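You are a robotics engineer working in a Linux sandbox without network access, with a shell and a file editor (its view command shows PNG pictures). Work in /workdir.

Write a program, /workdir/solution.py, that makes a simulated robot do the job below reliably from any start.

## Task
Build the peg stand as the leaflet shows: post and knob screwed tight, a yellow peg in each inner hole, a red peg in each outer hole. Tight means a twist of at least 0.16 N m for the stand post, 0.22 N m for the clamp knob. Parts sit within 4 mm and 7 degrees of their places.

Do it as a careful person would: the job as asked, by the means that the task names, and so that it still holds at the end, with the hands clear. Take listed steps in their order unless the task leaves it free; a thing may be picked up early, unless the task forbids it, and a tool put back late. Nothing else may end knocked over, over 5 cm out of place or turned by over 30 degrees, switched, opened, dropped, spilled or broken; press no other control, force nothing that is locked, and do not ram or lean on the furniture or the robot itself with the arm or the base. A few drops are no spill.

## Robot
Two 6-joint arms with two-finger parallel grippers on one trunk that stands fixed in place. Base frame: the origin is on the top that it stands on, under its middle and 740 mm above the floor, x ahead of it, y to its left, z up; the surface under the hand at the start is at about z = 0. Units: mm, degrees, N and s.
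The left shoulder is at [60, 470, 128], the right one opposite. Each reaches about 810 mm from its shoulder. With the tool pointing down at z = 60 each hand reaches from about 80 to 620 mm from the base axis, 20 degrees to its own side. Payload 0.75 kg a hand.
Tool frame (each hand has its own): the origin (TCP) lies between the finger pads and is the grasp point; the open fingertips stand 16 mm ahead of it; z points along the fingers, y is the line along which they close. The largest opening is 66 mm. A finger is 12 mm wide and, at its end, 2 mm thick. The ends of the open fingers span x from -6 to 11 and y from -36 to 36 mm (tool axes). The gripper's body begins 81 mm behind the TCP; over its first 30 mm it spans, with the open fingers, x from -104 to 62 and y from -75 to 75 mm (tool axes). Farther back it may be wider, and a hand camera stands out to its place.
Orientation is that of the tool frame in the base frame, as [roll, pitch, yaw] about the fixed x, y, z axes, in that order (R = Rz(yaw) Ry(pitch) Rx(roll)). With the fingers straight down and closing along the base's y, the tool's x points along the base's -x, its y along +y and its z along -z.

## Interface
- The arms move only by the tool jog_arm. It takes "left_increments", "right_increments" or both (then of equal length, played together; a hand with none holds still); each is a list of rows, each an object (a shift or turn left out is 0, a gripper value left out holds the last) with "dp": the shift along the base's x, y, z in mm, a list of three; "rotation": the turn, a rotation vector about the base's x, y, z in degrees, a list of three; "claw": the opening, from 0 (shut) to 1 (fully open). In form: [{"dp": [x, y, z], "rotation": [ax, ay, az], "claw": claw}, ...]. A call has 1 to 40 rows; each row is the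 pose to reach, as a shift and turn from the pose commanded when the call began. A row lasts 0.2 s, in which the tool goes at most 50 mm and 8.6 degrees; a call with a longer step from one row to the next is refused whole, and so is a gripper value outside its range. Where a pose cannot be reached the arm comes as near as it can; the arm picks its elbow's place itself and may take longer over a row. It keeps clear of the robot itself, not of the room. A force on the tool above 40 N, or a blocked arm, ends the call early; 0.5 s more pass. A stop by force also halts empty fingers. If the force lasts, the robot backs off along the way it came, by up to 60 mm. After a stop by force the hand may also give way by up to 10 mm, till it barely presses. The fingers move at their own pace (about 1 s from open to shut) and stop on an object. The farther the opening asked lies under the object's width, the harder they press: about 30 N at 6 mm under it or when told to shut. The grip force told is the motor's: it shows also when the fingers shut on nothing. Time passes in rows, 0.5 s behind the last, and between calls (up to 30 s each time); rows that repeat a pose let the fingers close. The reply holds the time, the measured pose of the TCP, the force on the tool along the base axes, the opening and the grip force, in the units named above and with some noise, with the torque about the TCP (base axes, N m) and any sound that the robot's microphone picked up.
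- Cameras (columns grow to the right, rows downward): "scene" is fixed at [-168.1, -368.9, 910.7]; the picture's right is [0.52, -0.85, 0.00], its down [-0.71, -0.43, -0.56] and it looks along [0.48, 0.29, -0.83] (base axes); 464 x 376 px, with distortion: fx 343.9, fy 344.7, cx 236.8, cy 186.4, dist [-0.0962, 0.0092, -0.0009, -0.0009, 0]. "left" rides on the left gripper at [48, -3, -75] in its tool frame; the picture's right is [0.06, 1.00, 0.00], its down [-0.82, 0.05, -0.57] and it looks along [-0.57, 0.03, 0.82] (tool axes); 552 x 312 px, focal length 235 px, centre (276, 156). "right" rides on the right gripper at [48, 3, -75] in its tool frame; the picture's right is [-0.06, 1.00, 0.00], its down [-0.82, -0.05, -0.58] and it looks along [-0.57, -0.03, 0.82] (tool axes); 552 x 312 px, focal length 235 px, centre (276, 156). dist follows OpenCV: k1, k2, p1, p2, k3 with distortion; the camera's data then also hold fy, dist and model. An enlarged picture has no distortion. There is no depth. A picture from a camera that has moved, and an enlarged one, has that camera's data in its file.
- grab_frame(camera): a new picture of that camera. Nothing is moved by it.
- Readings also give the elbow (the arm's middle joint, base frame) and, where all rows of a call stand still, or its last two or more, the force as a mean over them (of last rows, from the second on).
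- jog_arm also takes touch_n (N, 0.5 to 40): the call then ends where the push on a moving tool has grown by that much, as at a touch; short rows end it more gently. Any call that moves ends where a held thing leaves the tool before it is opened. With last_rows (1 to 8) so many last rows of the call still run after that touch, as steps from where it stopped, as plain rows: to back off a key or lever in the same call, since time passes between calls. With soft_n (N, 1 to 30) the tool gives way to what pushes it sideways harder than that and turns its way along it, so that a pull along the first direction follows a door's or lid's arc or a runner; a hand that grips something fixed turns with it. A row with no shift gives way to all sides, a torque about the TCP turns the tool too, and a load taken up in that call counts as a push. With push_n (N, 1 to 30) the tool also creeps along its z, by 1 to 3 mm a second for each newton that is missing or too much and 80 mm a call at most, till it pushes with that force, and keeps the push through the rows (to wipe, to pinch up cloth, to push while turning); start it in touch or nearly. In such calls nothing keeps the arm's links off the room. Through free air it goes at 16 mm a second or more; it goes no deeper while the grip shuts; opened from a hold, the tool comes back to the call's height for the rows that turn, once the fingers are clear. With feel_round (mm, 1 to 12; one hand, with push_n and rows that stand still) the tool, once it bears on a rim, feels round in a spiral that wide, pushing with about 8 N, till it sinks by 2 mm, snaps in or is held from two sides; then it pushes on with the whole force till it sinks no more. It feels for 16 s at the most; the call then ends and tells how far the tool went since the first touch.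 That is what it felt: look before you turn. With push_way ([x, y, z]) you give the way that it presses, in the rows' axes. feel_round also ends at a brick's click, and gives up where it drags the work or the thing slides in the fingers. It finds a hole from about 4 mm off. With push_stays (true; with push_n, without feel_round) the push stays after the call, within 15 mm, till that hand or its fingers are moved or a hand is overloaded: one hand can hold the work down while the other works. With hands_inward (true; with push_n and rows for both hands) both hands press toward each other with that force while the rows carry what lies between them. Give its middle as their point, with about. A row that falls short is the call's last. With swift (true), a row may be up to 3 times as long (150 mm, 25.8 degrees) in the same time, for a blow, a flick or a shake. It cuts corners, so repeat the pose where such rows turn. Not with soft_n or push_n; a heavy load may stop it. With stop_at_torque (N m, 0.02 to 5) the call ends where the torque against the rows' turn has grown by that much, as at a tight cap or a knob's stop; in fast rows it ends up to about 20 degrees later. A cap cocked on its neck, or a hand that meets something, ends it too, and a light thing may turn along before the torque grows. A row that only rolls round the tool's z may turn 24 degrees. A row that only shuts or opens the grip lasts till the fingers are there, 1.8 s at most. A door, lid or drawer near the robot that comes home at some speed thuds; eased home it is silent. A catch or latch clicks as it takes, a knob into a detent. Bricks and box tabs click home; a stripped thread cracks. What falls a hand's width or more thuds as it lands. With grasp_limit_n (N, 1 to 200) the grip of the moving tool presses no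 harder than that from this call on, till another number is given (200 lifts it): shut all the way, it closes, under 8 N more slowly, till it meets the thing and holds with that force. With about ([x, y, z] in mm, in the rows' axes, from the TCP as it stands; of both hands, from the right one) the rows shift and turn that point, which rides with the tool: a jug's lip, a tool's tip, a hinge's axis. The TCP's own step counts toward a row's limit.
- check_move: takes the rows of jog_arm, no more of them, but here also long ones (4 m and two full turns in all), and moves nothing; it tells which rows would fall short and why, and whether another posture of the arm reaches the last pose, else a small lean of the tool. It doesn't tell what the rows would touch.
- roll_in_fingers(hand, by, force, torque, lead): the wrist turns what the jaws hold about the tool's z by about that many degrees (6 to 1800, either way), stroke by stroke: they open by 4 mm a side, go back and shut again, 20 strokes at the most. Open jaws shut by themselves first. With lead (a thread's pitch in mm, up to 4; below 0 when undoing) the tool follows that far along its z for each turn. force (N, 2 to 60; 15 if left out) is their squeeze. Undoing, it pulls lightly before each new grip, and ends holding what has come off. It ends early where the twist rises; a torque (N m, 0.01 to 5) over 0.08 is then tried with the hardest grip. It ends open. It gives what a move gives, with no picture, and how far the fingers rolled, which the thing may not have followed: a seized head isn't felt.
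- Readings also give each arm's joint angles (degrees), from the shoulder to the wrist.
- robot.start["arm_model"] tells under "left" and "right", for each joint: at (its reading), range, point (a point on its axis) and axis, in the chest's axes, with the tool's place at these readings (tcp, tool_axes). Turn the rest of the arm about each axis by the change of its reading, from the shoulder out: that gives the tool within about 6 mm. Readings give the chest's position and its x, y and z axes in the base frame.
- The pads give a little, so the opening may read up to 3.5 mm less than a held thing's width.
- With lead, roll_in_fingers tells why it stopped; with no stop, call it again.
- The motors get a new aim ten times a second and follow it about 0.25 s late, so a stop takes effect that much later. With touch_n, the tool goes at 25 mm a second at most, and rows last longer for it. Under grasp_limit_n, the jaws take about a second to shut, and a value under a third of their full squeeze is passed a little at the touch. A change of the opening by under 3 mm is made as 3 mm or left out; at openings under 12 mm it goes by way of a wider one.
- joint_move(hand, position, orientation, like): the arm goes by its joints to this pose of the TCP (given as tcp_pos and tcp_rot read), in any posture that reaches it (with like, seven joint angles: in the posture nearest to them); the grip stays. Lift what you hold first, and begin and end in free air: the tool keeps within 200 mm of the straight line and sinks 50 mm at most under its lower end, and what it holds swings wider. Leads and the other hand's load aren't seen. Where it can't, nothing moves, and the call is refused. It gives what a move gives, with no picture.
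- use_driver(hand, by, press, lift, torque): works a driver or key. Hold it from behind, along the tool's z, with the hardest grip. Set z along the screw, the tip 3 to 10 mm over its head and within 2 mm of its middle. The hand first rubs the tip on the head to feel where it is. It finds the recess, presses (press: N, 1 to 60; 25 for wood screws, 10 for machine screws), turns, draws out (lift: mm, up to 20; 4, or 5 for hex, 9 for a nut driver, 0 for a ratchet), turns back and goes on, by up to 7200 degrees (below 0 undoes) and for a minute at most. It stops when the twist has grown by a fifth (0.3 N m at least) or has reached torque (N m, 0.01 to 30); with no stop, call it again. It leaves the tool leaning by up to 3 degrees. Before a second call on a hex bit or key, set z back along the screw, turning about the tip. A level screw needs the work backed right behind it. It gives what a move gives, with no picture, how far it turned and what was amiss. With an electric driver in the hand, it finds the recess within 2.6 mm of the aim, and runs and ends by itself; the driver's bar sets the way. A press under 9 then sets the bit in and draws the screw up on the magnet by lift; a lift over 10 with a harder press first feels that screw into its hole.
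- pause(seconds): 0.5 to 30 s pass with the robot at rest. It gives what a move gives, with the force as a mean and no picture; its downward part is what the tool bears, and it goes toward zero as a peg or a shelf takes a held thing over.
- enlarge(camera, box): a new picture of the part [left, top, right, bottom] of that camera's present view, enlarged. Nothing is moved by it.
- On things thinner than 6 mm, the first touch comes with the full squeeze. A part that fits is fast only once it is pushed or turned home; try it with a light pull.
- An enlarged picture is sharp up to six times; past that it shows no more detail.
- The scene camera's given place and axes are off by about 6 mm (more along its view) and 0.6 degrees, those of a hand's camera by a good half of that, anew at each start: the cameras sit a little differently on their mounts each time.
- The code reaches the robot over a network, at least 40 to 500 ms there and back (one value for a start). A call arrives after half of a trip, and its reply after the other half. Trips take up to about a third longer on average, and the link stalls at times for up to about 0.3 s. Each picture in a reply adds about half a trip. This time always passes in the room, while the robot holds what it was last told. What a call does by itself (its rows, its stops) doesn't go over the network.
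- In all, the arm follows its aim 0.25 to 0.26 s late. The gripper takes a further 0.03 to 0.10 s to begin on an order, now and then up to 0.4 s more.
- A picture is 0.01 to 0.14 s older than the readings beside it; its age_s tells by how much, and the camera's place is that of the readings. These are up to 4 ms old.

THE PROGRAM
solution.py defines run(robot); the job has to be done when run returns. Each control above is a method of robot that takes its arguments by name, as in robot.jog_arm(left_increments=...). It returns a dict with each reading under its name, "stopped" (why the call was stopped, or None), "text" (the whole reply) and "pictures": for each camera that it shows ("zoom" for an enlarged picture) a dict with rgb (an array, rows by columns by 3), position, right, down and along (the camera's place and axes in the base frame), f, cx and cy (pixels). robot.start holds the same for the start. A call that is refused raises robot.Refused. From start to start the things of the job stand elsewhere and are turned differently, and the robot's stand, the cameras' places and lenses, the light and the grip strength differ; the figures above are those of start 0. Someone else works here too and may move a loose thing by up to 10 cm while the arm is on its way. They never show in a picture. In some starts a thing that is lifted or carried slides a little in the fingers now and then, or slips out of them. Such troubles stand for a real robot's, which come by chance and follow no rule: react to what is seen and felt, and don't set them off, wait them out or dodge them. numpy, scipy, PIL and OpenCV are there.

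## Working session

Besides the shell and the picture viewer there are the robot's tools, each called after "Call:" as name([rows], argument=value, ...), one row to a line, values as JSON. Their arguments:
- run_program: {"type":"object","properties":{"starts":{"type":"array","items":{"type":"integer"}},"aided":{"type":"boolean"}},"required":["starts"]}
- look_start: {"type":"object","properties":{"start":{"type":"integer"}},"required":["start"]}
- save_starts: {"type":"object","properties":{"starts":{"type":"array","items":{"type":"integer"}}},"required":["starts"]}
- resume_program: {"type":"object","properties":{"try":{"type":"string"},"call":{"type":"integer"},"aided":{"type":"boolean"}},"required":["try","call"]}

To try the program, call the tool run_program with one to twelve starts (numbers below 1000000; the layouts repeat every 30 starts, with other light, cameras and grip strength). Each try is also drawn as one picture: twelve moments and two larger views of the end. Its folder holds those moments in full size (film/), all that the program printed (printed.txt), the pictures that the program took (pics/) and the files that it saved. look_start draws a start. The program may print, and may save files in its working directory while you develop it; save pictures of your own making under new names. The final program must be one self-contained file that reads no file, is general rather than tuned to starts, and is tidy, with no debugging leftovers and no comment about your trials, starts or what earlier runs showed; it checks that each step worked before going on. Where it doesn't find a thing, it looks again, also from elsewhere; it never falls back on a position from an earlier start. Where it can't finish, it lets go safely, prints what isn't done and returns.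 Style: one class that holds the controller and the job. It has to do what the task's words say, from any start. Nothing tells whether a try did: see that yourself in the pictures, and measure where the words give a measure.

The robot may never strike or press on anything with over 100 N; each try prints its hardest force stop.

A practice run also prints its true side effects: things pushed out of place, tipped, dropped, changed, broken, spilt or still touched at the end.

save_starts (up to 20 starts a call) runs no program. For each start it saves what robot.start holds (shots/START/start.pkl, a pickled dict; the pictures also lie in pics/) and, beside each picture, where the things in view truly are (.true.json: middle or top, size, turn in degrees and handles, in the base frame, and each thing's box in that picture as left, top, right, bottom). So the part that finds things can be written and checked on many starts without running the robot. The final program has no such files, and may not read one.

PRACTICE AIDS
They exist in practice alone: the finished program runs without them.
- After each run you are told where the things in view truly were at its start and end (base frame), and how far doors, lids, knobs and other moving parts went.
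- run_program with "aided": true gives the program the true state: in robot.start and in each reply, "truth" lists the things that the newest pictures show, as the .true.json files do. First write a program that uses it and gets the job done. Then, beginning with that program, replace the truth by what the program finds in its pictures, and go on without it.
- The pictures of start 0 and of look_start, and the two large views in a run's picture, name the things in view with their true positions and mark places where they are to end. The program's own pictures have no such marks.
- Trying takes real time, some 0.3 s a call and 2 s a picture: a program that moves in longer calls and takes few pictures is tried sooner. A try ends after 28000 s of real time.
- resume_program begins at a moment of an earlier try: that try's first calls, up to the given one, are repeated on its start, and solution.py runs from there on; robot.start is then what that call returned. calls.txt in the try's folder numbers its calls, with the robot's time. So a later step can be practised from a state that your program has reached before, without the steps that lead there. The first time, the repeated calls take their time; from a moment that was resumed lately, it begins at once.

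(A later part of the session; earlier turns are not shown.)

```bash
cd /workdir && cat src/g_job.py
```

```text
# ---------------------------------------------------------------- the controller and the job

Trouble = RuntimeError  # raised where a step did not work
PARTS = {**{kind: kind for kind in ("foot", "post", "hub", "knob")},
         **{f"{kind} {i}": kind for kind in ("yellow", "red", "arm") for i in (1, 2, 3, 4)}}
SPOTS = {"left": [(-100, 70), (90, 60), (80, 280), (-130, 270)], "right": [(-70, -260), (110, -210), (110, -40), (-110, -60)]}
SEARCH = [(x, y) for x in (-290, -130, 60) for y in (-520, -330, -160, 0, 160, 330, 520) if x > -200 or 100 < abs(y) < 300]
SHELF = np.array([(x, y, 0.0) for x in range(-285, 286, 30) for y in range(-525, 346, 30)])
MEETING_POINTS = [(330, -90, 230), (450, 0, 200), (330, 0, 430), (300, 90, 230)]
CANOPY, STAND_HEIGHT, HOVER, LEAST_ROOM, FITS, STROKE = 255.0, 295.0, 22.0, 7.0, 0.55, 300 * DEG
MOST_FAILURES = 25
SIDES = [("left", 438), ("right", 480)]  # how near to which shoulder the stand should be: for screwing, for the pegs


class PegStand:
    def __init__(self, robot):
        self.robot = robot
        self.world = Record(nodes={}, cov=np.zeros((0, 0)))
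        self.arms, self.parts, self.seated, self.lost, self.meant, self.tight, self.snags = {}, {}, {}, {}, {}, set(), []
        self.mat, self.table, self.floor, self.side, self.inspected = None, None, 0.0, None, False
        self.random = np.random.default_rng(0)
        for hand in HANDS:
            self.arms[hand] = self.world.nodes[hand] = Record(
                hand=hand, at=reserve(self.world, ARM_ERRORS), errors=np.zeros(len(ARM_ERRORS)), model=None,
                q=np.zeros(6), lag=np.zeros(6), touching=False, held=None, oriented=False)
            put(self.world, hand + " fingers", hand, np.eye(4), spread((1.0, 0.2, 0.5), 0.05))
        self.read(robot.start)
        self.lenses = {camera: make_view(picture) for camera, picture in robot.start["pictures"].items()}
        put(self.world, "scene camera", None, self.lenses["scene"].told, spread((6, 6, 14), 0.6))
        for hand, arm in self.arms.items():
            arm.mount = inverse(arm.told) @ self.lenses[hand].told
            put(self.world, hand + " camera", hand, arm.mount, spread((2.5, 2.5, 5.0), 0.35))

    # ------------------------------------------------------------ readings and motion

    def read(self, reply):
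        for hand, arm in self.arms.items():
            arm.told = pose(reply[hand + "_tcp_pos"],
                            Rotation.from_euler("xyz", reply[hand + "_tcp_rot"], degrees=True).as_matrix())
            q = sharpen(hand, np.delete(reply[hand + "_joint angles"], 2) * DEG * MIRROR[hand], arm.told)
            moved, arm.q = q - arm.q, q
            arm.lag, arm.drag = arm.lag - moved, friction(hand, q)
            if not arm.touching:
                arm.lag = np.where(np.abs(moved) > 0.3 * DEG, np.sign(moved) * arm.drag, arm.lag.clip(-arm.drag, arm.drag))
            arm.effects, arm.residue = joint_effects(hand, q), inverse(chain(hand, q)[0]) @ arm.told
            arm.opening = reply[hand + "_gripper_width"]
            arm.force, arm.torque = np.array(reply[hand + "_force"]), np.array(reply[hand + "_wrist_torque"])
            arm.model = gripper(round(arm.opening * 2) / 2)
            fade(self.world, arm, np.maximum(np.abs(moved) - 0.05 * DEG, 0) @ [1, 1, 1, 1, 1, 0.02])
        return reply

    def at(self, name, within=None):
        return where(self.world, name, within)

    def lead(self, hand, path, push=None, **options):
        """Leads the joints through postures, one in each row, with their friction and sag allowed for.

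        With push, a force, the tool is expected to touch something and ends pressing on it with that force."""
        arm = self.arms[hand]
        path, start, rows = [arm.q, *path], joint_command(hand, arm.q, arm.lag), []
        pressing = np.zeros(6) if push is None else strain(hand, path[-1], push)
        stored = arm.lag - arm.lag.clip(-arm.drag, arm.drag)
        for i in range(1, len(path)):
            ahead = path[min(i + 2, len(path) - 1)] - path[max(0, min(i - 1, len(path) - 5))]
            share = min(1.0, i / min(4, len(path) - 1))
            lag = friction(hand, path[i]) * np.clip(ahead / (0.06 * DEG), -1, 1) + stored + share * (pressing - stored)
            T = joint_command(hand, path[i], lag)
            rows.append({"dp": (T[:3, 3] - start[:3, 3]).tolist(),
                         "rotation": (turn_vector(T @ inverse(start)) / DEG).tolist()})
        reply = self.robot.jog_arm(**{hand + "_increments": rows}, **options)
        arm.lag, arm.touching = lag + path[-1] - arm.q, push is not None
        if self.read(reply)["stopped"]:
            for arm in self.arms.values():
                arm.lag, arm.touching = GIVE * gravity_moments(*chain(arm.hand, arm.q)), True
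        return reply

    def roll(self, hand, angle, step, **options):
        """Turns the last joint alone."""
        start = self.arms[hand].q
        path = np.linspace(start, start + np.eye(6)[5] * angle, 2 + int(abs(angle) / step))
        return self.lead(hand, list(path[1:]), swift=bool(step > 6 * DEG), **options)

    def glide(self, hand, goal, pace=20.0, slack=6.0, **options):
        """Moves the tool along a straight line, by at most pace (mm) in a row; it may leave the line by slack."""
        start, path = self.at(hand), [self.arms[hand].q]
        distance, angle = gap_between(start, goal)
        count = int(np.clip(1 + max(distance / pace, angle / (5 * DEG)), 3, 40))
        for i in range(count):
            q, miss = edge_toward(self.arms[hand], between(start, goal, (i + 1) / count), path[-1])
            if miss > slack:
                raise Trouble(f"the {hand} hand cannot follow its path")
            path.append(q)
        return self.lead(hand, path[1:], **options)

    def retreat(self, hand, up=0.0, back=0.0, pace=8.0):
        """Takes the tool up, or back along its fingers, as well as the arm's reach allows."""
        self.glide(hand, shifted(self.at(hand), up * Z) @ pose(-back * Z), pace, slack=np.inf)

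    def settle(self, hand, goal, within):
        """Corrects the tool's pose until it is within a distance of the goal; that distance grows with each try."""
        for enough in np.arange(within, 2.4, 0.3):
            distance, angle = gap_between(self.at(hand), goal)
            if distance < enough and angle < 0.5 * enough * DEG or self.glide(hand, goal)["stopped"]:
                break

    def set_jaws(self, hand, opening, force=200):
        rows = [{"claw": float(np.clip(opening / 66, 0, 1))}]
        return self.read(self.robot.jog_arm(**{hand + "_increments": rows}, grasp_limit_n=force))

    def hop(self, hand, goal):
        """Lets the robot itself take the joints to a posture, which it can do through a straight wrist."""
        T = joint_command(hand, goal, friction(hand, goal) * np.sign(goal - self.arms[hand].q))
        self.arms[hand].touching = False
        return self.read(self.robot.joint_move(
            hand=hand, position=T[:3, 3].tolist(), like=np.insert(goal * MIRROR[hand] / DEG, 2, 0).tolist(),
            orientation=Rotation.from_matrix(T[:3, :3]).as_euler("xyz", degrees=True).tolist()))

    def swing(self, hand, goal, least_bend=STRAIGHT_WRIST):
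        """Moves the joints straight to a posture, halting only where the wrist is bent, and tells whether they got there."""
        start = self.arms[hand].q
        if min(start[4] * np.sign(goal[4]), abs(goal[4])) > 10 * DEG:
            tools = chain(hand, np.linspace(start, goal, 11))[0]
            steps = np.array([gap_between(a, b) for a, b in zip(tools, tools[1:])]) / [36, 6 * DEG]
            count = 3 + int(10 * steps.max())
            shares = np.cumsum(np.minimum(np.minimum(np.arange(count) + 1, count - np.arange(count)), 3))
            path = start + np.outer(shares / shares[-1], goal - start)
            moves = (self.lead(hand, list(rows)) for rows in np.array_split(path, 1 + count // 26))
        else:
            line = np.linspace(start, goal, 101)
            bent = np.r_[np.flatnonzero(np.abs(line[:, 4]) > least_bend), 100]
            stops = {bent[np.abs(bent - i).argmin()] for i in np.linspace(0, 100, 2 + int(sweep(goal - start) / 300))[1:]}
            moves = (self.hop(hand, line[i]) for i in sorted(stops))
        with contextlib.suppress(self.robot.Refused):
            for reply in moves:
                if reply["stopped"]:
                    raise Trouble(f"the {hand} arm was stopped on its way")
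        return gap_between(self.arms[hand].told, chain(hand, goal)[0])[0] < 22

    # ------------------------------------------------------------ keeping clear

    def obstacles(self, hand, ignore=()):
        """Points on all that this hand and its load must not touch, but for some parts, the trunk or the other hand."""
        other, points = self.arms[other_hand(hand)], [carry(self.mat, FURNITURE)] + [TRUNK.skin] * ("trunk" not in ignore)
        if other.hand not in ignore:
            points += [carry(link_poses(other.hand, other.q)[1], FOREARM_BODY.skin),
                       carry(self.at(other.hand), gripper_skin(2 * round(other.opening / 2)))]
        points += [carry(self.at(name), part.model.skin) for name, part in self.parts.items()
                   if name not in ignore and part.parent != hand]
        return cloud(np.vstack(points))

    def load(self, hand):
        """The held part's model and its pose in the tool's frame, or None."""
        held = self.arms[hand].held
        return held and (self.parts[held].model, self.at(held, hand))

    def gap(self, model, T, obstacles, limit):
        """The clearance, up to a limit, of a body from the table, the mat and the obstacles."""
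        corners = carry(inverse(self.mat) @ T, model.corners)
        return gap_to(model.planes, T, obstacles, min(limit, (corners[:, 2] - ground(corners).clip(self.floor)).min()))

    def room(self, hand, q, obstacles, opening=None, load=None, nimble=0.0):
        """The least clearance, up to what travel needs, of a hand, its forearm and its load in a posture.

        The fingers' ends may come nearer to things by nimble."""
        arm = self.arms[hand]
        T, (upper_arm, forearm) = true_tool(arm, arm.errors, q)[0], link_poses(hand, q)
        model = gripper(2 * round((arm.opening if opening is None else opening) / 2))
        ends = carry(inverse(self.table), np.vstack([carry(upper_arm, UPPER_ARM_BODY.corners), carry(T, model.body.corners)]))
        least = min(TRAVEL_ROOM, (ends @ WALLS[:, :3].T + WALLS[:, 3]).min())
        least = self.gap(model.ends, T, obstacles, least - nimble) + nimble
        least = self.gap(FOREARM_BODY, forearm, obstacles, self.gap(model.bulk, T, obstacles, least))
        return self.gap(load[0], T @ load[1], obstacles, least) if load else least

    def route(self, hand, goal, wanted, attempts):
        """Postures that lead to the goal posture with the wanted clearance, or None.

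        Ways are grown from both ends until they meet; near the ends there may be as little room as at them."""
        arm, load, checks = self.arms[hand], self.load(hand), {}
        for obstacles in (self.obstacles(hand, ("trunk",)), self.obstacles(hand)):
            checks[tuple(self.room(hand, q, obstacles, load=load) for q in (arm.q, goal))] = obstacles

        def free(q):
            away = wanted * sweep(q - [arm.q, goal]) / 350
            return all(self.room(hand, q, obstacles, load=load) >= min(wanted, *(away + [min(room - 1, 0.7 * room) for room in rooms]))
                       for rooms, obstacles in checks.items())

        def clear(a, b):
            line = np.linspace(a, b, 2 + int(sweep(b - a) / (8 + wanted / 2)))[1:]
            return all(map(free, line[np.argsort((np.arange(len(line)) * 0.382 + 0.5) % 1)]))

        def step_aside(q, length):
            T = true_tool(arm, arm.errors, q)[0]
            ways = [Z, unit((SHOULDER[hand] - T[:3, 3]) * [1, 1, 0]), -T[:3, 2], unit(self.random.normal(size=3))]
            moved = nearest(arm, shifted(T, length * unit(self.random.random(4) ** 2 @ ways)), q)
            if moved is None or sweep(moved - q) > 4 * length or self.random.random() < 0.3:
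                moved = q + length * unit(self.random.normal([0, -0.7, 0, 0, 0, 0])) / LEVERS
            return np.clip(moved, *(JOINT_RANGE + [2 * DEG, -2 * DEG]).T)

        if clear(arm.q, goal):
            return [goal]
        trees = [[[arm.q]], [[goal]]]
        for attempt in range(attempts):
            side = attempt % 2
            own = trees[side][int(len(trees[side]) * self.random.random() ** 0.7) if attempt > 12 else 0]
            q = step_aside(own[-1], self.random.uniform(30, 170))
            if abs(q[4]) < STRAIGHT_WRIST or q[2] < min(35 * DEG, own[-1][2]) or not clear(own[-1], q):
                continue
            trees[side].append(own + [q])
            for branch in sorted(trees[1 - side], key=lambda branch: sweep(branch[-1] - q))[:2]:
                if clear(branch[-1], q):
                    way, stops = (own + [q] + branch[::-1])[::-1 if side else 1], []
                    while len(way) > 1:
                        way = way[next(i for i in range(len(way) - 1, 0, -1) if i == 1 or clear(way[0], way[i])):]
                        stops.append(way[0])
                    return stops
        return None

    def travel(self, hand, goal):
        """Takes the arm through free air to a posture."""
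        for least_bend in STRAIGHT_WRIST + np.arange(0, 40, 10) * DEG:
            efforts = ((TRAVEL_ROOM, 400), (14, 600), (LEAST_ROOM + 1, 1500))
            stops = next(filter(None, (self.route(hand, goal, *effort) for effort in efforts)), None)
            if not stops:
                break
            if all(self.swing(hand, stop, least_bend) for stop in stops):
                return
        raise Trouble(f"no free way for the {hand} hand")

    def park(self, hand):
        """Takes the hand to its own side, out of the other's way."""
        arm, obstacles = self.arms[hand], self.obstacles(hand)
        for x, aside, z in ((220, 30, 300), (190, -30, 340), (170, 30, 390)):
            T = pose(SHOULDER[hand] * [1, 1, 0] + [x, aside * np.sign(SHOULDER[hand][1]), z], pointing(0))
            if gap_between(self.at(hand), T)[0] < 30:
                return
            goal = nearest(arm, T, np.zeros(6))
            if goal is not None and self.room(hand, goal, obstacles, load=self.load(hand)) >= TRAVEL_ROOM:
                return self.travel(hand, goal)

    # ------------------------------------------------------------ looking

    def picture(self, camera, points=None, margin=12.0):
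        """An enlarged picture that shows these points, or else the camera's whole view."""
        lens = self.lenses[camera]
        low, high = np.zeros(2), lens.size
        if points is not None:
            seen = carry(inverse(self.at(camera + " camera")), points)
            pixels, border = project(lens, seen), margin * lens.f / np.maximum(seen[:, 2:], 40)
            low, high = (pixels - border).min(0).clip(0, lens.size), (pixels + border).max(0).clip(0, lens.size)
        size = (lens.size * np.clip(((high - low) / lens.size).max(), 1 / 5, 1)).round()
        corner = ((low + high - size) / 2).clip(0, lens.size - size).round()
        view = make_view(self.robot.enlarge(camera=camera, box=[int(v) for v in (*corner, *(corner + size))])["pictures"]["zoom"])
        view.camera, view.hand, view.robot = camera + " camera", camera if camera in HANDS else None, [(None, TRUNK, pose())]
        for hand, arm in self.arms.items():
            if hand == camera:
                arm.residue = inverse(chain(hand, arm.q)[0]) @ view.told @ inverse(arm.mount)
                view.robot.append((hand + " fingers", arm.model.fingers, pose()))
            else:
                view.robot.append((hand + " fingers", arm.model.body, pose()))
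                view.robot += [(None, *link) for link in zip((UPPER_ARM_BODY, FOREARM_BODY), link_poses(hand, arm.q))]
        return view

    def see_fingers(self, view):
        """Finds how a hand's camera sits on its mount from where the fingers show, and tells whether they fit."""
        view.screens = view.robot
        sights = [sighting(view, view.hand + " fingers", tip) for tip in self.arms[view.hand].model.tips]
        delta, cov, _ = fit(self.world, sights)
        fitting = min(sight.quality for sight in sights) > FITS + 0.15
        if fitting:
            absorb(self.world, delta, cov)
        return fitting

    def orient(self, view, reach, degrees):
        """Brings a camera and the mat roughly into line."""
        (C, G_camera), (M, G_mat) = locate(self.world, view.camera), locate(self.world, "mat")
        found = find_mat(view, C, M, reach, np.arange(-degrees, degrees + 0.1) * DEG)
        ways = sight_lines(view, view.size * [[0.3, 0.15], [0.7, 0.15], [0.5, 0.55]]) @ C[:3, :3].T
        points = C[:3, 3] + ways * (MAT_TOP - C[2, 3]) / ways[:, 2:]
        seen, expected = carry(inverse(C), points), carry(inverse(C) @ M @ inverse(found), points)
        rows = np.vstack([pixel_rows(view, p) for p in expected]) @ adjoint(inverse(C)) @ (G_mat - G_camera)
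        correct(self.world, rows, (project(view, seen) - project(view, expected)).ravel(), np.repeat(6 * view.f / seen[:, 2], 2))

    def match(self, view, name=None, rivals=()):
        """Updates the estimate from a picture, and gives how well (0 to 1) each part in view fits.

        Rivals are other poses for one part; one in which it fits clearly better, with all it carries, is taken."""
        view.screens = (view.robot + [("mat", model, pose()) for model in (*RAILS, *RACKS, LEAFLET)]
                        + [(other, part.model, pose()) for other, part in self.parts.items()])

        def mark(T):
            self.parts[name].T = T
            sights = [sighting(view, other, self.parts[other].model) for other in self.family(name)]
            surprise = fit(self.world, sights, least=0.3)[2]
            trust = np.concatenate([np.zeros(10), *(s.edges.trust for s in sights if s.edges is not None)])
            return trust.mean() - surprise / 1000 - max(0, self.sunk(name) - 6) / 50

        if len(rivals):
            poses = [self.parts[name].T, *rivals]
            self.parts[name].T = poses[np.argmax([max(mark(poses[0]) + 0.04, 0.45), *map(mark, rivals)])]
        sights = [sighting(view, other, part.model) for other, part in self.parts.items()]
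        sights += [sighting(view, "mat", model) for model in (MAT, *RAILS, *RACKS)]
        if view.hand:
            sights += [sighting(view, view.hand + " fingers", tip) for tip in self.arms[view.hand].model.tips]
        delta, cov, view.surprise = fit(self.world, sights)
        if view.surprise < 150:
            absorb(self.world, delta, cov)
        self.mat, view.pose = self.at("mat"), self.at(view.camera, "mat")
        view.robot = [(None, model, self.at(owner, "mat") @ place) for owner, model, place in view.robot]
        view.sights = [s for s in sights if s.edges is not None]
        return collections.defaultdict(float, {s.name: s.quality * (view.surprise < 150) for s in view.sights})

    def sunk(self, name):
        """How far a part, as it is thought to lie, reaches into the mat or the table."""
        corners = carry(self.at(name, "mat"), self.parts[name].model.corners)
        return max(0, (ground(1.02 * corners) - corners[:, 2]).max())

    def family(self, name):
        """A part and all that it carries."""
        return [name] + [child for other, part in self.parts.items() if part.parent == name for child in self.family(other)]

    def look(self, hand, name, rivals=()):
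        return self.match(self.picture(hand, carry(self.at(name), self.parts[name].model.corners), 15), name, rivals)

    def viewpoint(self, hand, points, distances, wish):
        """A free posture from which the camera sees the points; wish gives a cost for each direction of sight."""
        arm, obstacles, load, other = self.arms[hand], self.obstacles(hand), self.load(hand), self.arms[other_hand(hand)]
        eyes = np.mean(points, 0) - np.multiply.outer(distances, ATTITUDES @ CLEAR_SIGHT)
        q = reach(arm, pose(eyes - ATTITUDES @ arm.mount[:3, 3], ATTITUDES))
        cost = awkwardness(q) + sweep(np.nan_to_num(q) - arm.q) / 900 + wish(ATTITUDES @ CLEAR_SIGHT)[:, None]
        cost += 0.4 * np.arange(len(distances))[:, None, None]
        likely = cost.min(-1) < cost.min() + 8
        screens = [(other.model.body, self.at(other.hand)), (FOREARM_BODY, link_poses(other.hand, other.q)[1])]
        screens += [(self.parts[name].model, self.at(name)) for name in self.seated]
        for point in points:
            entry = np.array([ray_entry(model.planes, carry(inverse(T), point), carry(inverse(T), eyes[likely]))
                              for model, T in screens])
            cost[likely] += 8 / len(points) * ((entry > 0.08) & (entry < 1)).any(0)[:, None]
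        cost[~likely] += 8
        for index in cheapest(cost, 400):
            if self.room(hand, q[index], obstacles, load=load) >= TRAVEL_ROOM:
                return q[index]
        raise Trouble(f"no viewpoint for the {hand} hand")
```

```bash
cd /workdir && cat src/i_plan.py src/j_hand.py
```

```text
    # ------------------------------------------------------------ planning

    def stances(self, hand, name, frames, holds, rise, extra=0.0, least=LEAST_ROOM):
        """How well a hand holds a part that is at any of the frames, with room to rise and to back off.

        Gives a lower bound on the cost of each hold, and a function that gives a hold's best free stance or None."""
        tools = frames @ np.array([hold.T for hold in holds])[:, None]
        extremes = np.swapaxes(inverse(self.mat) @ tools @ HAND_EXTREMES.T, -1, -2)
        above = (extremes[..., 2] > ground(extremes)).all(-1)
        q = np.full((3, *above.shape, 2, 6), np.nan)
        q[:, above] = reach(self.arms[hand], np.array([tools[above], shifted(tools[above], rise * Z), tools[above] @ pose(-BACK * Z)]))
        cost = awkwardness(q).mean(0) + np.nan_to_num(np.abs(q - q[0]).max((0, -1)) / (40 * DEG)) ** 4 + np.expand_dims(extra, -1)
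        obstacles = functools.cache(lambda: self.obstacles(hand, (name, other_hand(hand))))

        @functools.cache
        def best(k):
            found = None
            for frame, wrist in cheapest(np.where(cost[k] < TOO_DEAR, cost[k], np.inf), 16 if len(holds) > 1 else 120):
                if found and cost[k, frame, wrist] > found.cost - 0.3:
                    break
                at, risen, backed = q[:, k, frame, wrist]
                room = TRAVEL_ROOM
                for posture in (at, backed, risen):
                    if room > least:
                        room = min(room, self.room(hand, posture, obstacles(), holds[k].opening, nimble=LEAST_ROOM - 1))
                total = cost[k, frame, wrist] + max(0, LEAST_ROOM + 3 - room) / 2
                if room > least and (not found or total < found.cost):
                    found = Record(cost=total, hand=hand, hold=holds[k], frame=frames[frame], risen=risen, backed=backed)
            return found

        return Record(bound=cost.min((1, 2)), best=best)

    def sockets(self, kind):
        """The free places for a kind of part: the part that carries each, its pose on that part, and how far a
        part in it stands proud."""
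        taken = [(socket.on, socket.index) for name, socket in self.seated.items() if PARTS[name] == kind]
        return [Record(on=on, index=i, T=T, proud=0.0, presses=0) for on in ("foot", *self.seated) if PARTS[on] == SEATS[kind].on
                for i, T in enumerate(SEATS[kind].places) if (on, i) not in taken]

    def insertions(self, hand, name, socket, holds, least=LEAST_ROOM):
        kind, extra = PARTS[name], 0.0
        frames = self.at(socket.on) @ socket.T @ pose((SEATS[kind].rest + SEATS[kind].gap) * Z)
        frames = frames @ (ALIKE[kind] if SEATS[kind].keyed else ROUND)
        if kind == "hub":
            turned = np.arctan2(frames[:, 1, 0], frames[:, 0, 0]) - bearing(SHOULDER["left"] - frames[0, :3, 3])
            extra = (wrap(turned, 90 * DEG) / (15 * DEG)) ** 2
        return self.stances(hand, name, frames, holds, SEATS[kind].depth - SEATS[kind].gap + HOVER, extra, least)

    def pickups(self, hand, name, holds, least=LEAST_ROOM):
        """The stances for taking a part up; those with a fingertip where a grasp has failed cost more."""
        frames = shifted(self.at(name), min(self.sunk(name), 2.5) * Z) @ ALIKE[PARTS[name]]
        tips = np.array([frames[:, :3] @ hold.T @ np.r_[FINGERTIP + hold.opening / 2 * Y, 1] for hold in holds])
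        snagged = sum(2.5 * (np.linalg.norm(tips - snag, axis=-1) < 14) for snag in self.snags)
        return self.stances(hand, name, frames, holds, RISE, snagged, least)

    def next_pick(self, kind):
        """Shares the loose parts of a kind out among the free places, and plans the hardest of these moves.

        Gives the part, its place, and the stance for picking it up, or None where it needs a change of grip."""
        names, sockets = [name for name in PARTS if PARTS[name] == kind and name not in self.seated], self.sockets(kind)
        names = [name for name in names if self.parts[name].parent != "mat"] or names
        cost, stances = np.full((len(names), len(sockets)), 2 * TOO_DEAR), {}
        own = np.array([hold.cost + hold.lever for hold in grasps(kind)])
        for hand in HANDS:
            insertions = [self.insertions(hand, names[0], socket, grasps(kind)) for socket in sockets]
            for i, name in enumerate(names):
                pickups = self.pickups(hand, name, grasps(kind))
                for j, insertion in enumerate(insertions):
                    total, stance = cheapest_hold(own, [pickups, insertion], min(GOOD_ENOUGH, cost[i, j]))
                    if stance:
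                        cost[i, j], stances[i, j] = total, stance
        i, j = max(zip(*linear_sum_assignment(cost)), key=lambda pair: cost[pair])
        return names[i], sockets[j], stances.get((i, j))

    def any_pick(self, name):
        """A stance for picking a part up that is to change its place or its grip."""
        holds = loose_grasps(PARTS[name])
        own = np.array([hold.cost - hold.lever / 2 + hold.tilt + 1.5 for hold in holds])
        for least in (LEAST_ROOM, 4, 1):
            stance = min((cheapest_hold(own, [self.pickups(hand, name, holds, least)]) for hand in HANDS), key=lambda found: found[0])[1]
            if stance:
                return stance
        if self.parts[name].parent == "mat":
            self.forget(name)
        raise Trouble(f"cannot get hold of the {name}")

    def held(self, hand):
        """The present hold of a hand, as the only one of a list."""
        return [Record(**{**vars(self.arms[hand].hold), "T": self.at(hand, self.arms[hand].held)})]

    def setdowns(self, hand):
        """Stances, the best first, in which a hand can put its part down, clear of other things and of the foot's way."""
        name = self.arms[hand].held
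        model, alike = self.parts[name].model, ALIKE[PARTS[name]]
        stops = [self.at("foot", "mat")[:3, 3], *(self.site(*side) for side in SIDES["knob" in self.tight:])]
        track = np.vstack([np.linspace(a, b, 10) for a, b in zip(stops, stops[1:])])
        points = np.vstack([carry(inverse(self.mat), self.obstacles(hand, (other_hand(hand),)).points),
                            *(ring(r, 0, r // 2, spot) for spot in track for r in (30, 60, 90))])
        frames = (pose(SHELF + np.outer(ground(SHELF) - MAT_TOP, Z))[:, None] @ lying(PARTS[name])).reshape(-1, 4, 4)
        outlines = np.einsum("nij,kj->nki", frames[:, :2, :3], model.skin[::1 + len(model.skin) // 80]) + frames[:, None, :2, 3]
        gaps = cKDTree(points[:, :2]).query(outlines, distance_upper_bound=35)[0].min(1).clip(0, 35)
        beyond = (np.abs(outlines) - MAT_SIZE).max(2)
        free = (gaps > 14) & ((beyond.max(1) < 0) | (beyond.min(1) > 30))
        frames, crowding = self.mat @ frames[free], (35 - gaps[free]) / 10 + 4 * (beyond.min(1) > 0)[free]
        past = distance_to_way(carry(self.mat, stops[1]), SHOULDER[hand], frames[:, :3, 3])
        crowding += 4 * (1 - past / 230).clip(0)
        cost = awkwardness(reach(self.arms[hand], frames[:, None] @ alike[::2] @ self.held(hand)[0].T)).min((1, 2))
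        order = list(cheapest(cost + crowding + 2 * self.random.random(len(cost)), 400))
        for drops in ((0, 5), (15, 30), (45,)):
            found = None
            for (i,) in order:
                for drop in drops:
                    stance = self.stances(hand, name, shifted(frames[i], drop * Z) @ alike, self.held(hand), RISE,
                                          crowding[i] + min(drop, 5), LEAST_ROOM - 2).best(0)
                    if stance:
                        found = Record(**{**vars(stance), "frame": shifted(stance.frame, -drop * Z), "drop": drop})
                        yield found
                        break
            if found:
                return

    def offers(self, hand):
        """Postures, the best first, in which a hand holds its part out to the other, with the part's pose."""
        arm, obstacles, load = self.arms[hand], self.obstacles(hand, (other_hand(hand),)), self.load(hand)
        tools = np.array([pose(np.tile(point, (len(ATTITUDES), 1)), ATTITUDES) for point in MEETING_POINTS])
        q = reach(arm, tools)
        cost = awkwardness(q) + 2 * self.random.random(q.shape[:-1])
        for index in cheapest(cost, 600):
            if self.room(hand, q[index], obstacles, load=load) >= TRAVEL_ROOM:
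                yield Record(cost=awkwardness(q[index]), q=q[index], frame=tools[index[:2]] @ load[1])

    def change_of_grip(self, giver):
        """Plans how a held part gets into a grasp that can put it in, by way of the mat or of the other hand.

        Gives where the giver takes it and the stance in which it is taken again."""
        name = self.arms[giver].held
        kind, options = PARTS[name], []
        setdowns = list(itertools.islice(self.setdowns(giver), 40))
        for hand in HANDS:
            insertions = [self.insertions(hand, name, socket, grasps(kind)) for socket in self.sockets(kind)]
            worth = []
            for k, hold in enumerate(grasps(kind)):
                fitting = [insertion.best(k).cost for insertion in insertions if insertion.bound[k] < 3 and insertion.best(k)]
                worth.append(hold.cost + (hold.lever + min(fitting) if fitting else 6 + hold.tilt))
            routes = [(setdowns, grasps(kind), np.array(worth), ALIKE[kind], RISE)]
            if hand != giver:
                holds = [(Record(**{**vars(grasps(kind)[k]), "T": S @ grasps(kind)[k].T}), worth[k])
                         for k in np.argsort(worth)[:150] for S in ALIKE[kind][::1 + len(ALIKE[kind]) // 8]]
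                holds = ((hold, cost, room_between(hold, self.held(giver)[0], 10)) for hold, cost in holds)
                holds = list(itertools.islice(((hold, cost + max(0, 18 - room) / 4) for hold, cost, room in holds if room > 10), 60))
                routes.append((list(itertools.islice(self.offers(giver), 150)), [hold for hold, _ in holds],
                               np.array([cost + 1 for _, cost in holds]), ALIKE[kind][:1], 0.0))
            for stops, holds, own, alike, rise in routes:
                if stops and holds:
                    frames = (np.array([stop.frame for stop in stops])[:, None] @ alike[::1 + len(alike) // 16]).reshape(-1, 4, 4)
                    each = len(frames) // len(stops)
                    cost, stance = cheapest_hold(own, [self.stances(hand, name, frames, holds, rise, np.repeat([s.cost for s in stops], each))])
                    if stance:
                        options.append((cost, stops[np.abs(frames - stance.frame).sum((1, 2)).argmin() // each], stance))
        if not options:
            raise Trouble(f"no way to change the grip on the {name}")
        return min(options, key=lambda option: option[0])[1:]

    # ------------------------------------------------------------ handling the parts

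    def forget(self, name):
        """Forgets where a part is, so that it is sought again."""
        self.lost[name] = carry(self.at(name, "mat"), self.parts[name].model.middle)[:2]
        self.meant = {other: socket for other, socket in self.meant.items() if other == name}
        for other in self.family(name):
            del self.parts[other]
            self.seated.pop(other, None)
            self.tight.discard(other)
        for arm in self.arms.values():
            arm.held = None if arm.held == name else arm.held

    def lose(self, name):
        """Gives a step up because a part, or the foot with all on it, has to be sought."""
        if name == "foot":
            self.lost[name] = self.at(name, "mat")[:2, 3]
        else:
            self.forget(name)
        raise Trouble(f"the {name} is not where it was")

    def lookalikes(self, name):
        """The other poses in which a part would look nearly as it does now."""
        return self.parts[name].T @ LOOKALIKES.get(PARTS[name], ROUND[:0])

    def check_hold(self, hand):
        """Makes sure that the hand still has its part, and sees how that lies between the fingers."""
        arm = self.arms[hand]
        name = arm.held
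        loosen(self.world, name, spread((2.5, 0.2, 2.5), (1, 3, 1)), self.at(hand))
        if arm.opening < 6 or self.look(hand, name)[name] < FITS:
            self.set_jaws(hand, 0)
            if arm.opening < 6:
                self.lose(name)
            loosen(self.world, name, spread((5, 0.5, 5), (3, 4, 3)), self.at(hand))
            self.look(hand, name, spin(Y, np.r_[-48:0:8, 8:49:8] * DEG, 8 * Z) @ self.parts[name].T)

    def grip(self, hand, name, width, force=200):
        """Shuts the fingers on a part, and makes sure that they stop at its width."""
        before = self.arms[hand].opening
        self.set_jaws(hand, 0, force)
        if not -4.5 < self.arms[hand].opening - width < 2.5:
            self.set_jaws(hand, before)
            loosen(self.world, name, spread(3, 3))
            raise Trouble(f"the {name} is not rightly between the fingers")

    def pick(self, name, stance):
        """Takes a part from where it lies, or out of the other hand."""
        hand, hold, part = stance.hand, stance.hold, self.parts[name]
        arm, giver = self.arms[hand], part.parent if part.parent in HANDS else None
        if not giver:
            self.park(other_hand(hand))
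        self.set_jaws(hand, hold.opening)
        self.travel(hand, stance.backed)
        frame = pose() if giver else inverse(self.at(name)) @ stance.frame
        grasp, on_stand = frame @ hold.T, part.parent in PARTS
        planned = stance.frame @ hold.T
        for back, sd in ((20, spread((5, 5, 1.5), (2, 2, 5))), (0, spread(1, 0.5))):
            loosen(self.world, name, sd)
            fits = self.look(hand, name, self.lookalikes(name) if back else ())
            distance, angle = gap_between(planned, self.at(name) @ grasp)
            moved = distance > (30 if giver else 10) or angle > 10 * DEG
            if fits[name] < FITS + 0.18 * (moved and not on_stand) and not giver:
                self.lose(name)
            if moved:
                raise Trouble(f"the {name} lies otherwise than planned")
            stopped = self.glide(hand, self.at(name) @ grasp @ pose(-back * Z), pace=8 if back else 4)["stopped"]
        if not stopped:
            self.settle(hand, self.at(name) @ grasp, 1.6)
        try:
            if gap_between(self.at(hand), self.at(name) @ grasp)[0] > 7:
                raise Trouble(f"the {hand} hand does not get to the {name}")
            self.grip(hand, name, hold.width)
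        except Trouble:
            self.snags.extend(carry(planned, FINGERTIP + np.outer([-0.5, 0.5], hold.opening * Y)))
            raise
        if giver:
            self.let_go(giver, hand)
        elif on_stand:
            self.draw_out(hand, name)
        put(self.world, name, hand, hold.askew @ inverse(pose(R=frame[:3, :3]) @ hold.T), np.zeros(6))
        arm.held, arm.hold = name, hold
        if giver:
            self.park(giver)
        else:
            self.retreat(hand, up=RISE - 20 * on_stand)
        loosen(self.world, name, spread((1.5, 0.3, 1.5), 1.5), self.at(hand))
        self.check_hold(hand)

    def draw_out(self, hand, name):
        """Begins to lift a part off the stand, and lets go if it does not come easily."""
        start = self.at(hand)
        for height in (10, 20):
            self.glide(hand, shifted(start, height * Z), pace=3, push=0 * Z)
            if self.at(hand)[2, 3] < start[2, 3] + height - 8:
                self.glide(hand, self.at(hand))
                self.set_jaws(hand, self.arms[hand].opening + 16)
                raise Trouble(f"the {name} sticks")

    def let_go(self, hand, parent):
        """Leaves the held part on another frame and backs off."""
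        arm = self.arms[hand]
        hand_over(self.world, arm.held, parent)
        arm.held = None
        self.set_jaws(hand, arm.hold.opening)
        self.retreat(hand, back=BACK)

    def put_down(self, stance):
        """Lays the held part on the mat."""
        hand, name = stance.hand, self.arms[stance.hand].held
        self.park(other_hand(hand))
        self.travel(hand, stance.risen)
        self.check_hold(hand)
        for height, pace in ((10, 10), (-0.5, 2.5)):
            self.glide(hand, shifted(stance.frame, (height + stance.drop) * Z) @ self.at(hand, name), pace, push=0 * Z)
        self.let_go(hand, "mat")
        put(self.world, name, "mat", inverse(self.mat) @ stance.frame, spread(2, 2))

    def regrip(self, giver):
        """Takes the held part anew, off the mat or with the other hand."""
        name, hold = self.arms[giver].held, self.held(giver)[0].T
        self.park(other_hand(giver))
        stop, stance = self.change_of_grip(giver)
        if hasattr(stop, "q"):
            self.travel(giver, stop.q)
            self.check_hold(giver)
            if np.greater(gap_between(hold, self.at(giver, name)), (5, 6 * DEG)).any():
                raise Trouble(f"the {name} has shifted in the fingers")
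        else:
            self.put_down(stop)
        self.pick(name, stance)

    def steady(self, moved=1.0):
        """Starts the estimate of the stand, which may have moved, afresh from the way in which its parts must sit."""
        foot = self.parts["foot"]
        loosen(self.world, "foot", spread((moved, moved, moved / 6), (moved / 6, moved / 6, 0)))
        if ground(1.1 * foot.T[:3, 3]):
            foot.T = pose([*foot.T[:2, 3], MAT_TOP], hinge(Z, bearing(foot.T[:3, 0])))
            reset(self.world, slice(foot.at.start + 2, foot.at.stop), spread(0.2, (0.1, 0.1, 0))[2:])
        for name in self.seated:
            seat = SEATS[PARTS[name]]
            put(self.world, name, self.seated[name].on, self.place(name), np.zeros(6))
            loosen(self.world, name, seat.play, self.at(name) @ pose(seat.pivot))

    def place(self, name):
        """The pose on its carrier that a seated part should have, turned about its axis as it is."""
        kind, socket = PARTS[name], self.seated[name]
        if kind == "arm":
            return socket.T @ spin(Y, (0 if "knob" in self.tight else 3) * DEG, SEATS[kind].pivot)
        rest = socket.proud + (name not in self.tight) * SEATS[kind].rest
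        return socket.T @ pose(rest * Z, hinge(Z, bearing(self.parts[name].T[:3, 0]) - bearing(socket.T[:3, 0])))

    def watch(self, hand, point, avoid=()):
        """Brings a hand to where it sees a point of the stand from the side, and not along ways to avoid."""
        def wish(ways):
            level = unit(ways * [1, 1, 0])
            return ((np.arcsin(-ways[:, 2]) - 20 * DEG) / (14 * DEG)) ** 2 + sum(3 * (level @ way) ** 4 for way in avoid)

        self.set_jaws(hand, 66)
        self.travel(hand, self.viewpoint(hand, point + np.array([[0, 0, 2], [0, 0, 12], [0, 0, 24]]), (175, 220), wish))

    def sight_line(self, hand, point):
        return unit((point - self.at(hand + " camera")[:3, 3]) * [1, 1, 0])

    def see_stand(self, hand, point, name=None):
        """Looks at the stand round a point; the hub may have turned, and so may the named part.

        Gives how well the parts fit, and under "stand" how well the rest of the stand does."""
        fits = self.match(self.picture(hand, [point], 60), name, self.lookalikes(name) if name else ())
        if "hub" in self.seated and "knob" not in self.tight and fits.get("hub", 1) < FITS:
            self.steady()
            turns = self.parts["hub"].T @ spin(Z, np.array([-40, -30, -20, -10, 10, 20, 30, 40]) * DEG)
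            fits = self.match(self.picture(hand, [point], 110), "hub", turns)
        fits["stand"] = np.mean([fits[part] for part in ("foot", *self.seated) if part in fits and part != name] or 0)
        return fits

    def insert(self, stance, socket):
        """Puts the held part in its place under the other hand's eye, lets go, and sees that it sits."""
        hand, helper, name = stance.hand, other_hand(stance.hand), self.arms[stance.hand].held
        seat = SEATS[PARTS[name]]

        def rest():
            turned = bearing(self.at(name, socket.on)[:3, 0]) - bearing(socket.T[:3, 0])
            turned -= seat.keyed * wrap(turned, 2 * math.pi / len(ALIKE[PARTS[name]]))
            return self.at(socket.on) @ socket.T @ pose(seat.rest * Z, hinge(Z, turned))

        def tool(height):
            return rest() @ pose(height * Z) @ self.at(hand, name)

        def offset():
            T = inverse(rest()) @ self.at(name)
            return carry(T, seat.tip) - seat.tip, norm(turn_vector(T))

        def mouth():
            return carry(rest(), seat.tip + seat.depth * Z)

        def measure(shift, turned=None):
            if self.arms[hand].opening < 6:
                self.lose(name)
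            loosen(self.world, name, spread((shift, 0.1, shift), (shift / 2, 1.5 * shift, shift / 2)), self.at(hand))
            fits = self.see_stand(helper, mouth(), turned)
            if fits["stand"] < 0.8 * FITS:
                self.steady(4)
                fits = self.see_stand(helper, mouth())
            if turned and fits["stand"] < 0.8 * FITS:
                self.lose("foot")
            if offset()[1] > 30 * DEG:
                raise Trouble(f"the {name} lies otherwise in the hand than planned")
            return min(fits[name], fits[socket.on]) > FITS

        def aim():
            for height in (9, 6, 3.5, 12, 6, 3.5, 12, 6, 3.5):
                self.glide(hand, tool(seat.depth + height), pace=4)
                miss, angle = offset()
                if height < 7 and norm(miss[:2]) < seat.aim and angle < 1.5 * DEG:
                    break

        def sink(height, spare):
            for lower in (0, 2):
                way = offset()[0][2] - height + lower
                if way > 20:
                    self.glide(hand, tool(height), pace=4, push=0 * Z)
                else:
                    self.glide(hand, shifted(self.at(hand), -way * rest()[:3, 2]), pace=2.5, push=-lower * (way < seat.snug > height) * Z)
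                loosen(self.world, "foot", spread(0.7, (0.2, 0.2, 0.5)))
                loosen(self.world, socket.on, spread(0.2, 1.5 if socket.on == "hub" else 0.2))
                measure(1)
                if offset()[0][2] < height + spare:
                    return True
            return False

        self.park(helper)
        self.travel(hand, stance.risen)
        self.meant, avoid = {name: socket}, [unit(np.cross(Z, self.at(hand)[:3, 1]))]
        for attempt in range(6):
            self.steady()
            self.check_hold(hand)
            if attempt % 2 == 0:
                self.watch(helper, mouth(), avoid)
                avoid = [self.sight_line(helper, mouth())]
            if measure(1, name):
                self.glide(hand, tool(seat.depth + 12), pace=4)
                self.match(self.picture(hand, [mouth()], 50))
                measure(0.3)
                aim()
                entered = seat.depth < 10 or sink(0.9 * seat.depth - 5.5, 3)
                if entered and (sink(seat.gap or -1.5, 3.5 + seat.gap / 4) or offset()[0][2] < seat.snug):
                    break
                self.retreat(hand, up=seat.depth + 14 - offset()[0][2], pace=5)
        else:
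            raise Trouble(f"the {name} does not go in")
        self.let_go(hand, socket.on)
        self.seated[name] = socket
        self.check_seat(helper, name, in_view=True)

    def check_seat(self, hand, name, in_view=False):
        """Sees that a part sits in its place, if need be from other sides; else it counts as loose again.

        Of a snug part, it notes how far that still has to be pressed. Pressing may tilt it, which takes two views to see."""
        seat, socket = SEATS[PARTS[name]], self.seated[name]
        pressed, avoid, socket.proud = socket.presses > 0, [self.at(socket.on)[:3, 0]] * (seat.on == "arm"), 0.0
        for side in range(3):
            self.steady(2 + side)
            loosen(self.world, name, spread((1, 1, 4), (2 + 2 * pressed, 2 + 2 * pressed, 0)))
            point = carry(self.at(name), seat.pivot)
            for _ in range(1 + pressed):
                if not in_view:
                    self.watch(hand, point, avoid)
                avoid.append(self.sight_line(hand, point))
                fits, in_view = self.see_stand(hand, point, name), False
            error = inverse(self.place(name)) @ self.parts[name].T
            miss = carry(error, seat.pivot) - seat.pivot
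            upright = angle_between(error[:3, 2], Z) < (6.5 - pressed * (side < 2)) * DEG
            if fits[name] > FITS + 0.1 * (side < 2) and norm(miss[:2]) < 5 and upright:
                socket.proud = miss[2] if seat.snug and miss[2] > 1.3 + 0.4 * socket.presses else 0.0
                if -5 < miss[2] - socket.proud < 3:
                    return
        if fits[name] < FITS:
            self.lose(name if fits["stand"] > 0.8 * FITS else "foot")
        if name in self.tight:
            self.tight.discard(name)
        else:
            del self.seated[name]
        raise Trouble(f"the {name} does not sit in its place")

    def fit_part(self, kind):
        """Brings one more part of a kind into its place."""
        hand, wanted = next((hand for hand in HANDS if self.arms[hand].held), None), None
        if not hand:
            name, wanted, stance = self.next_pick(kind)
            self.pick(name, stance or self.any_pick(name))
        for _ in range(5):
            hand = next(hand for hand in HANDS if self.arms[hand].held)
            options = [(self.insertions(hand, self.arms[hand].held, socket, self.held(hand), LEAST_ROOM - 2).best(0), socket)
                       for socket in self.sockets(kind)]
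            options = [(stance.cost - 3 * (wanted is not None and (socket.on, socket.index) == (wanted.on, wanted.index)), stance, socket)
                       for stance, socket in options if stance and stance.cost < GOOD_ENOUGH + 2]
            if options:
                return self.insert(*min(options, key=lambda option: option[0])[1:])
            self.regrip(hand)
        raise Trouble(f"no grasp puts the {kind} in its place")
```

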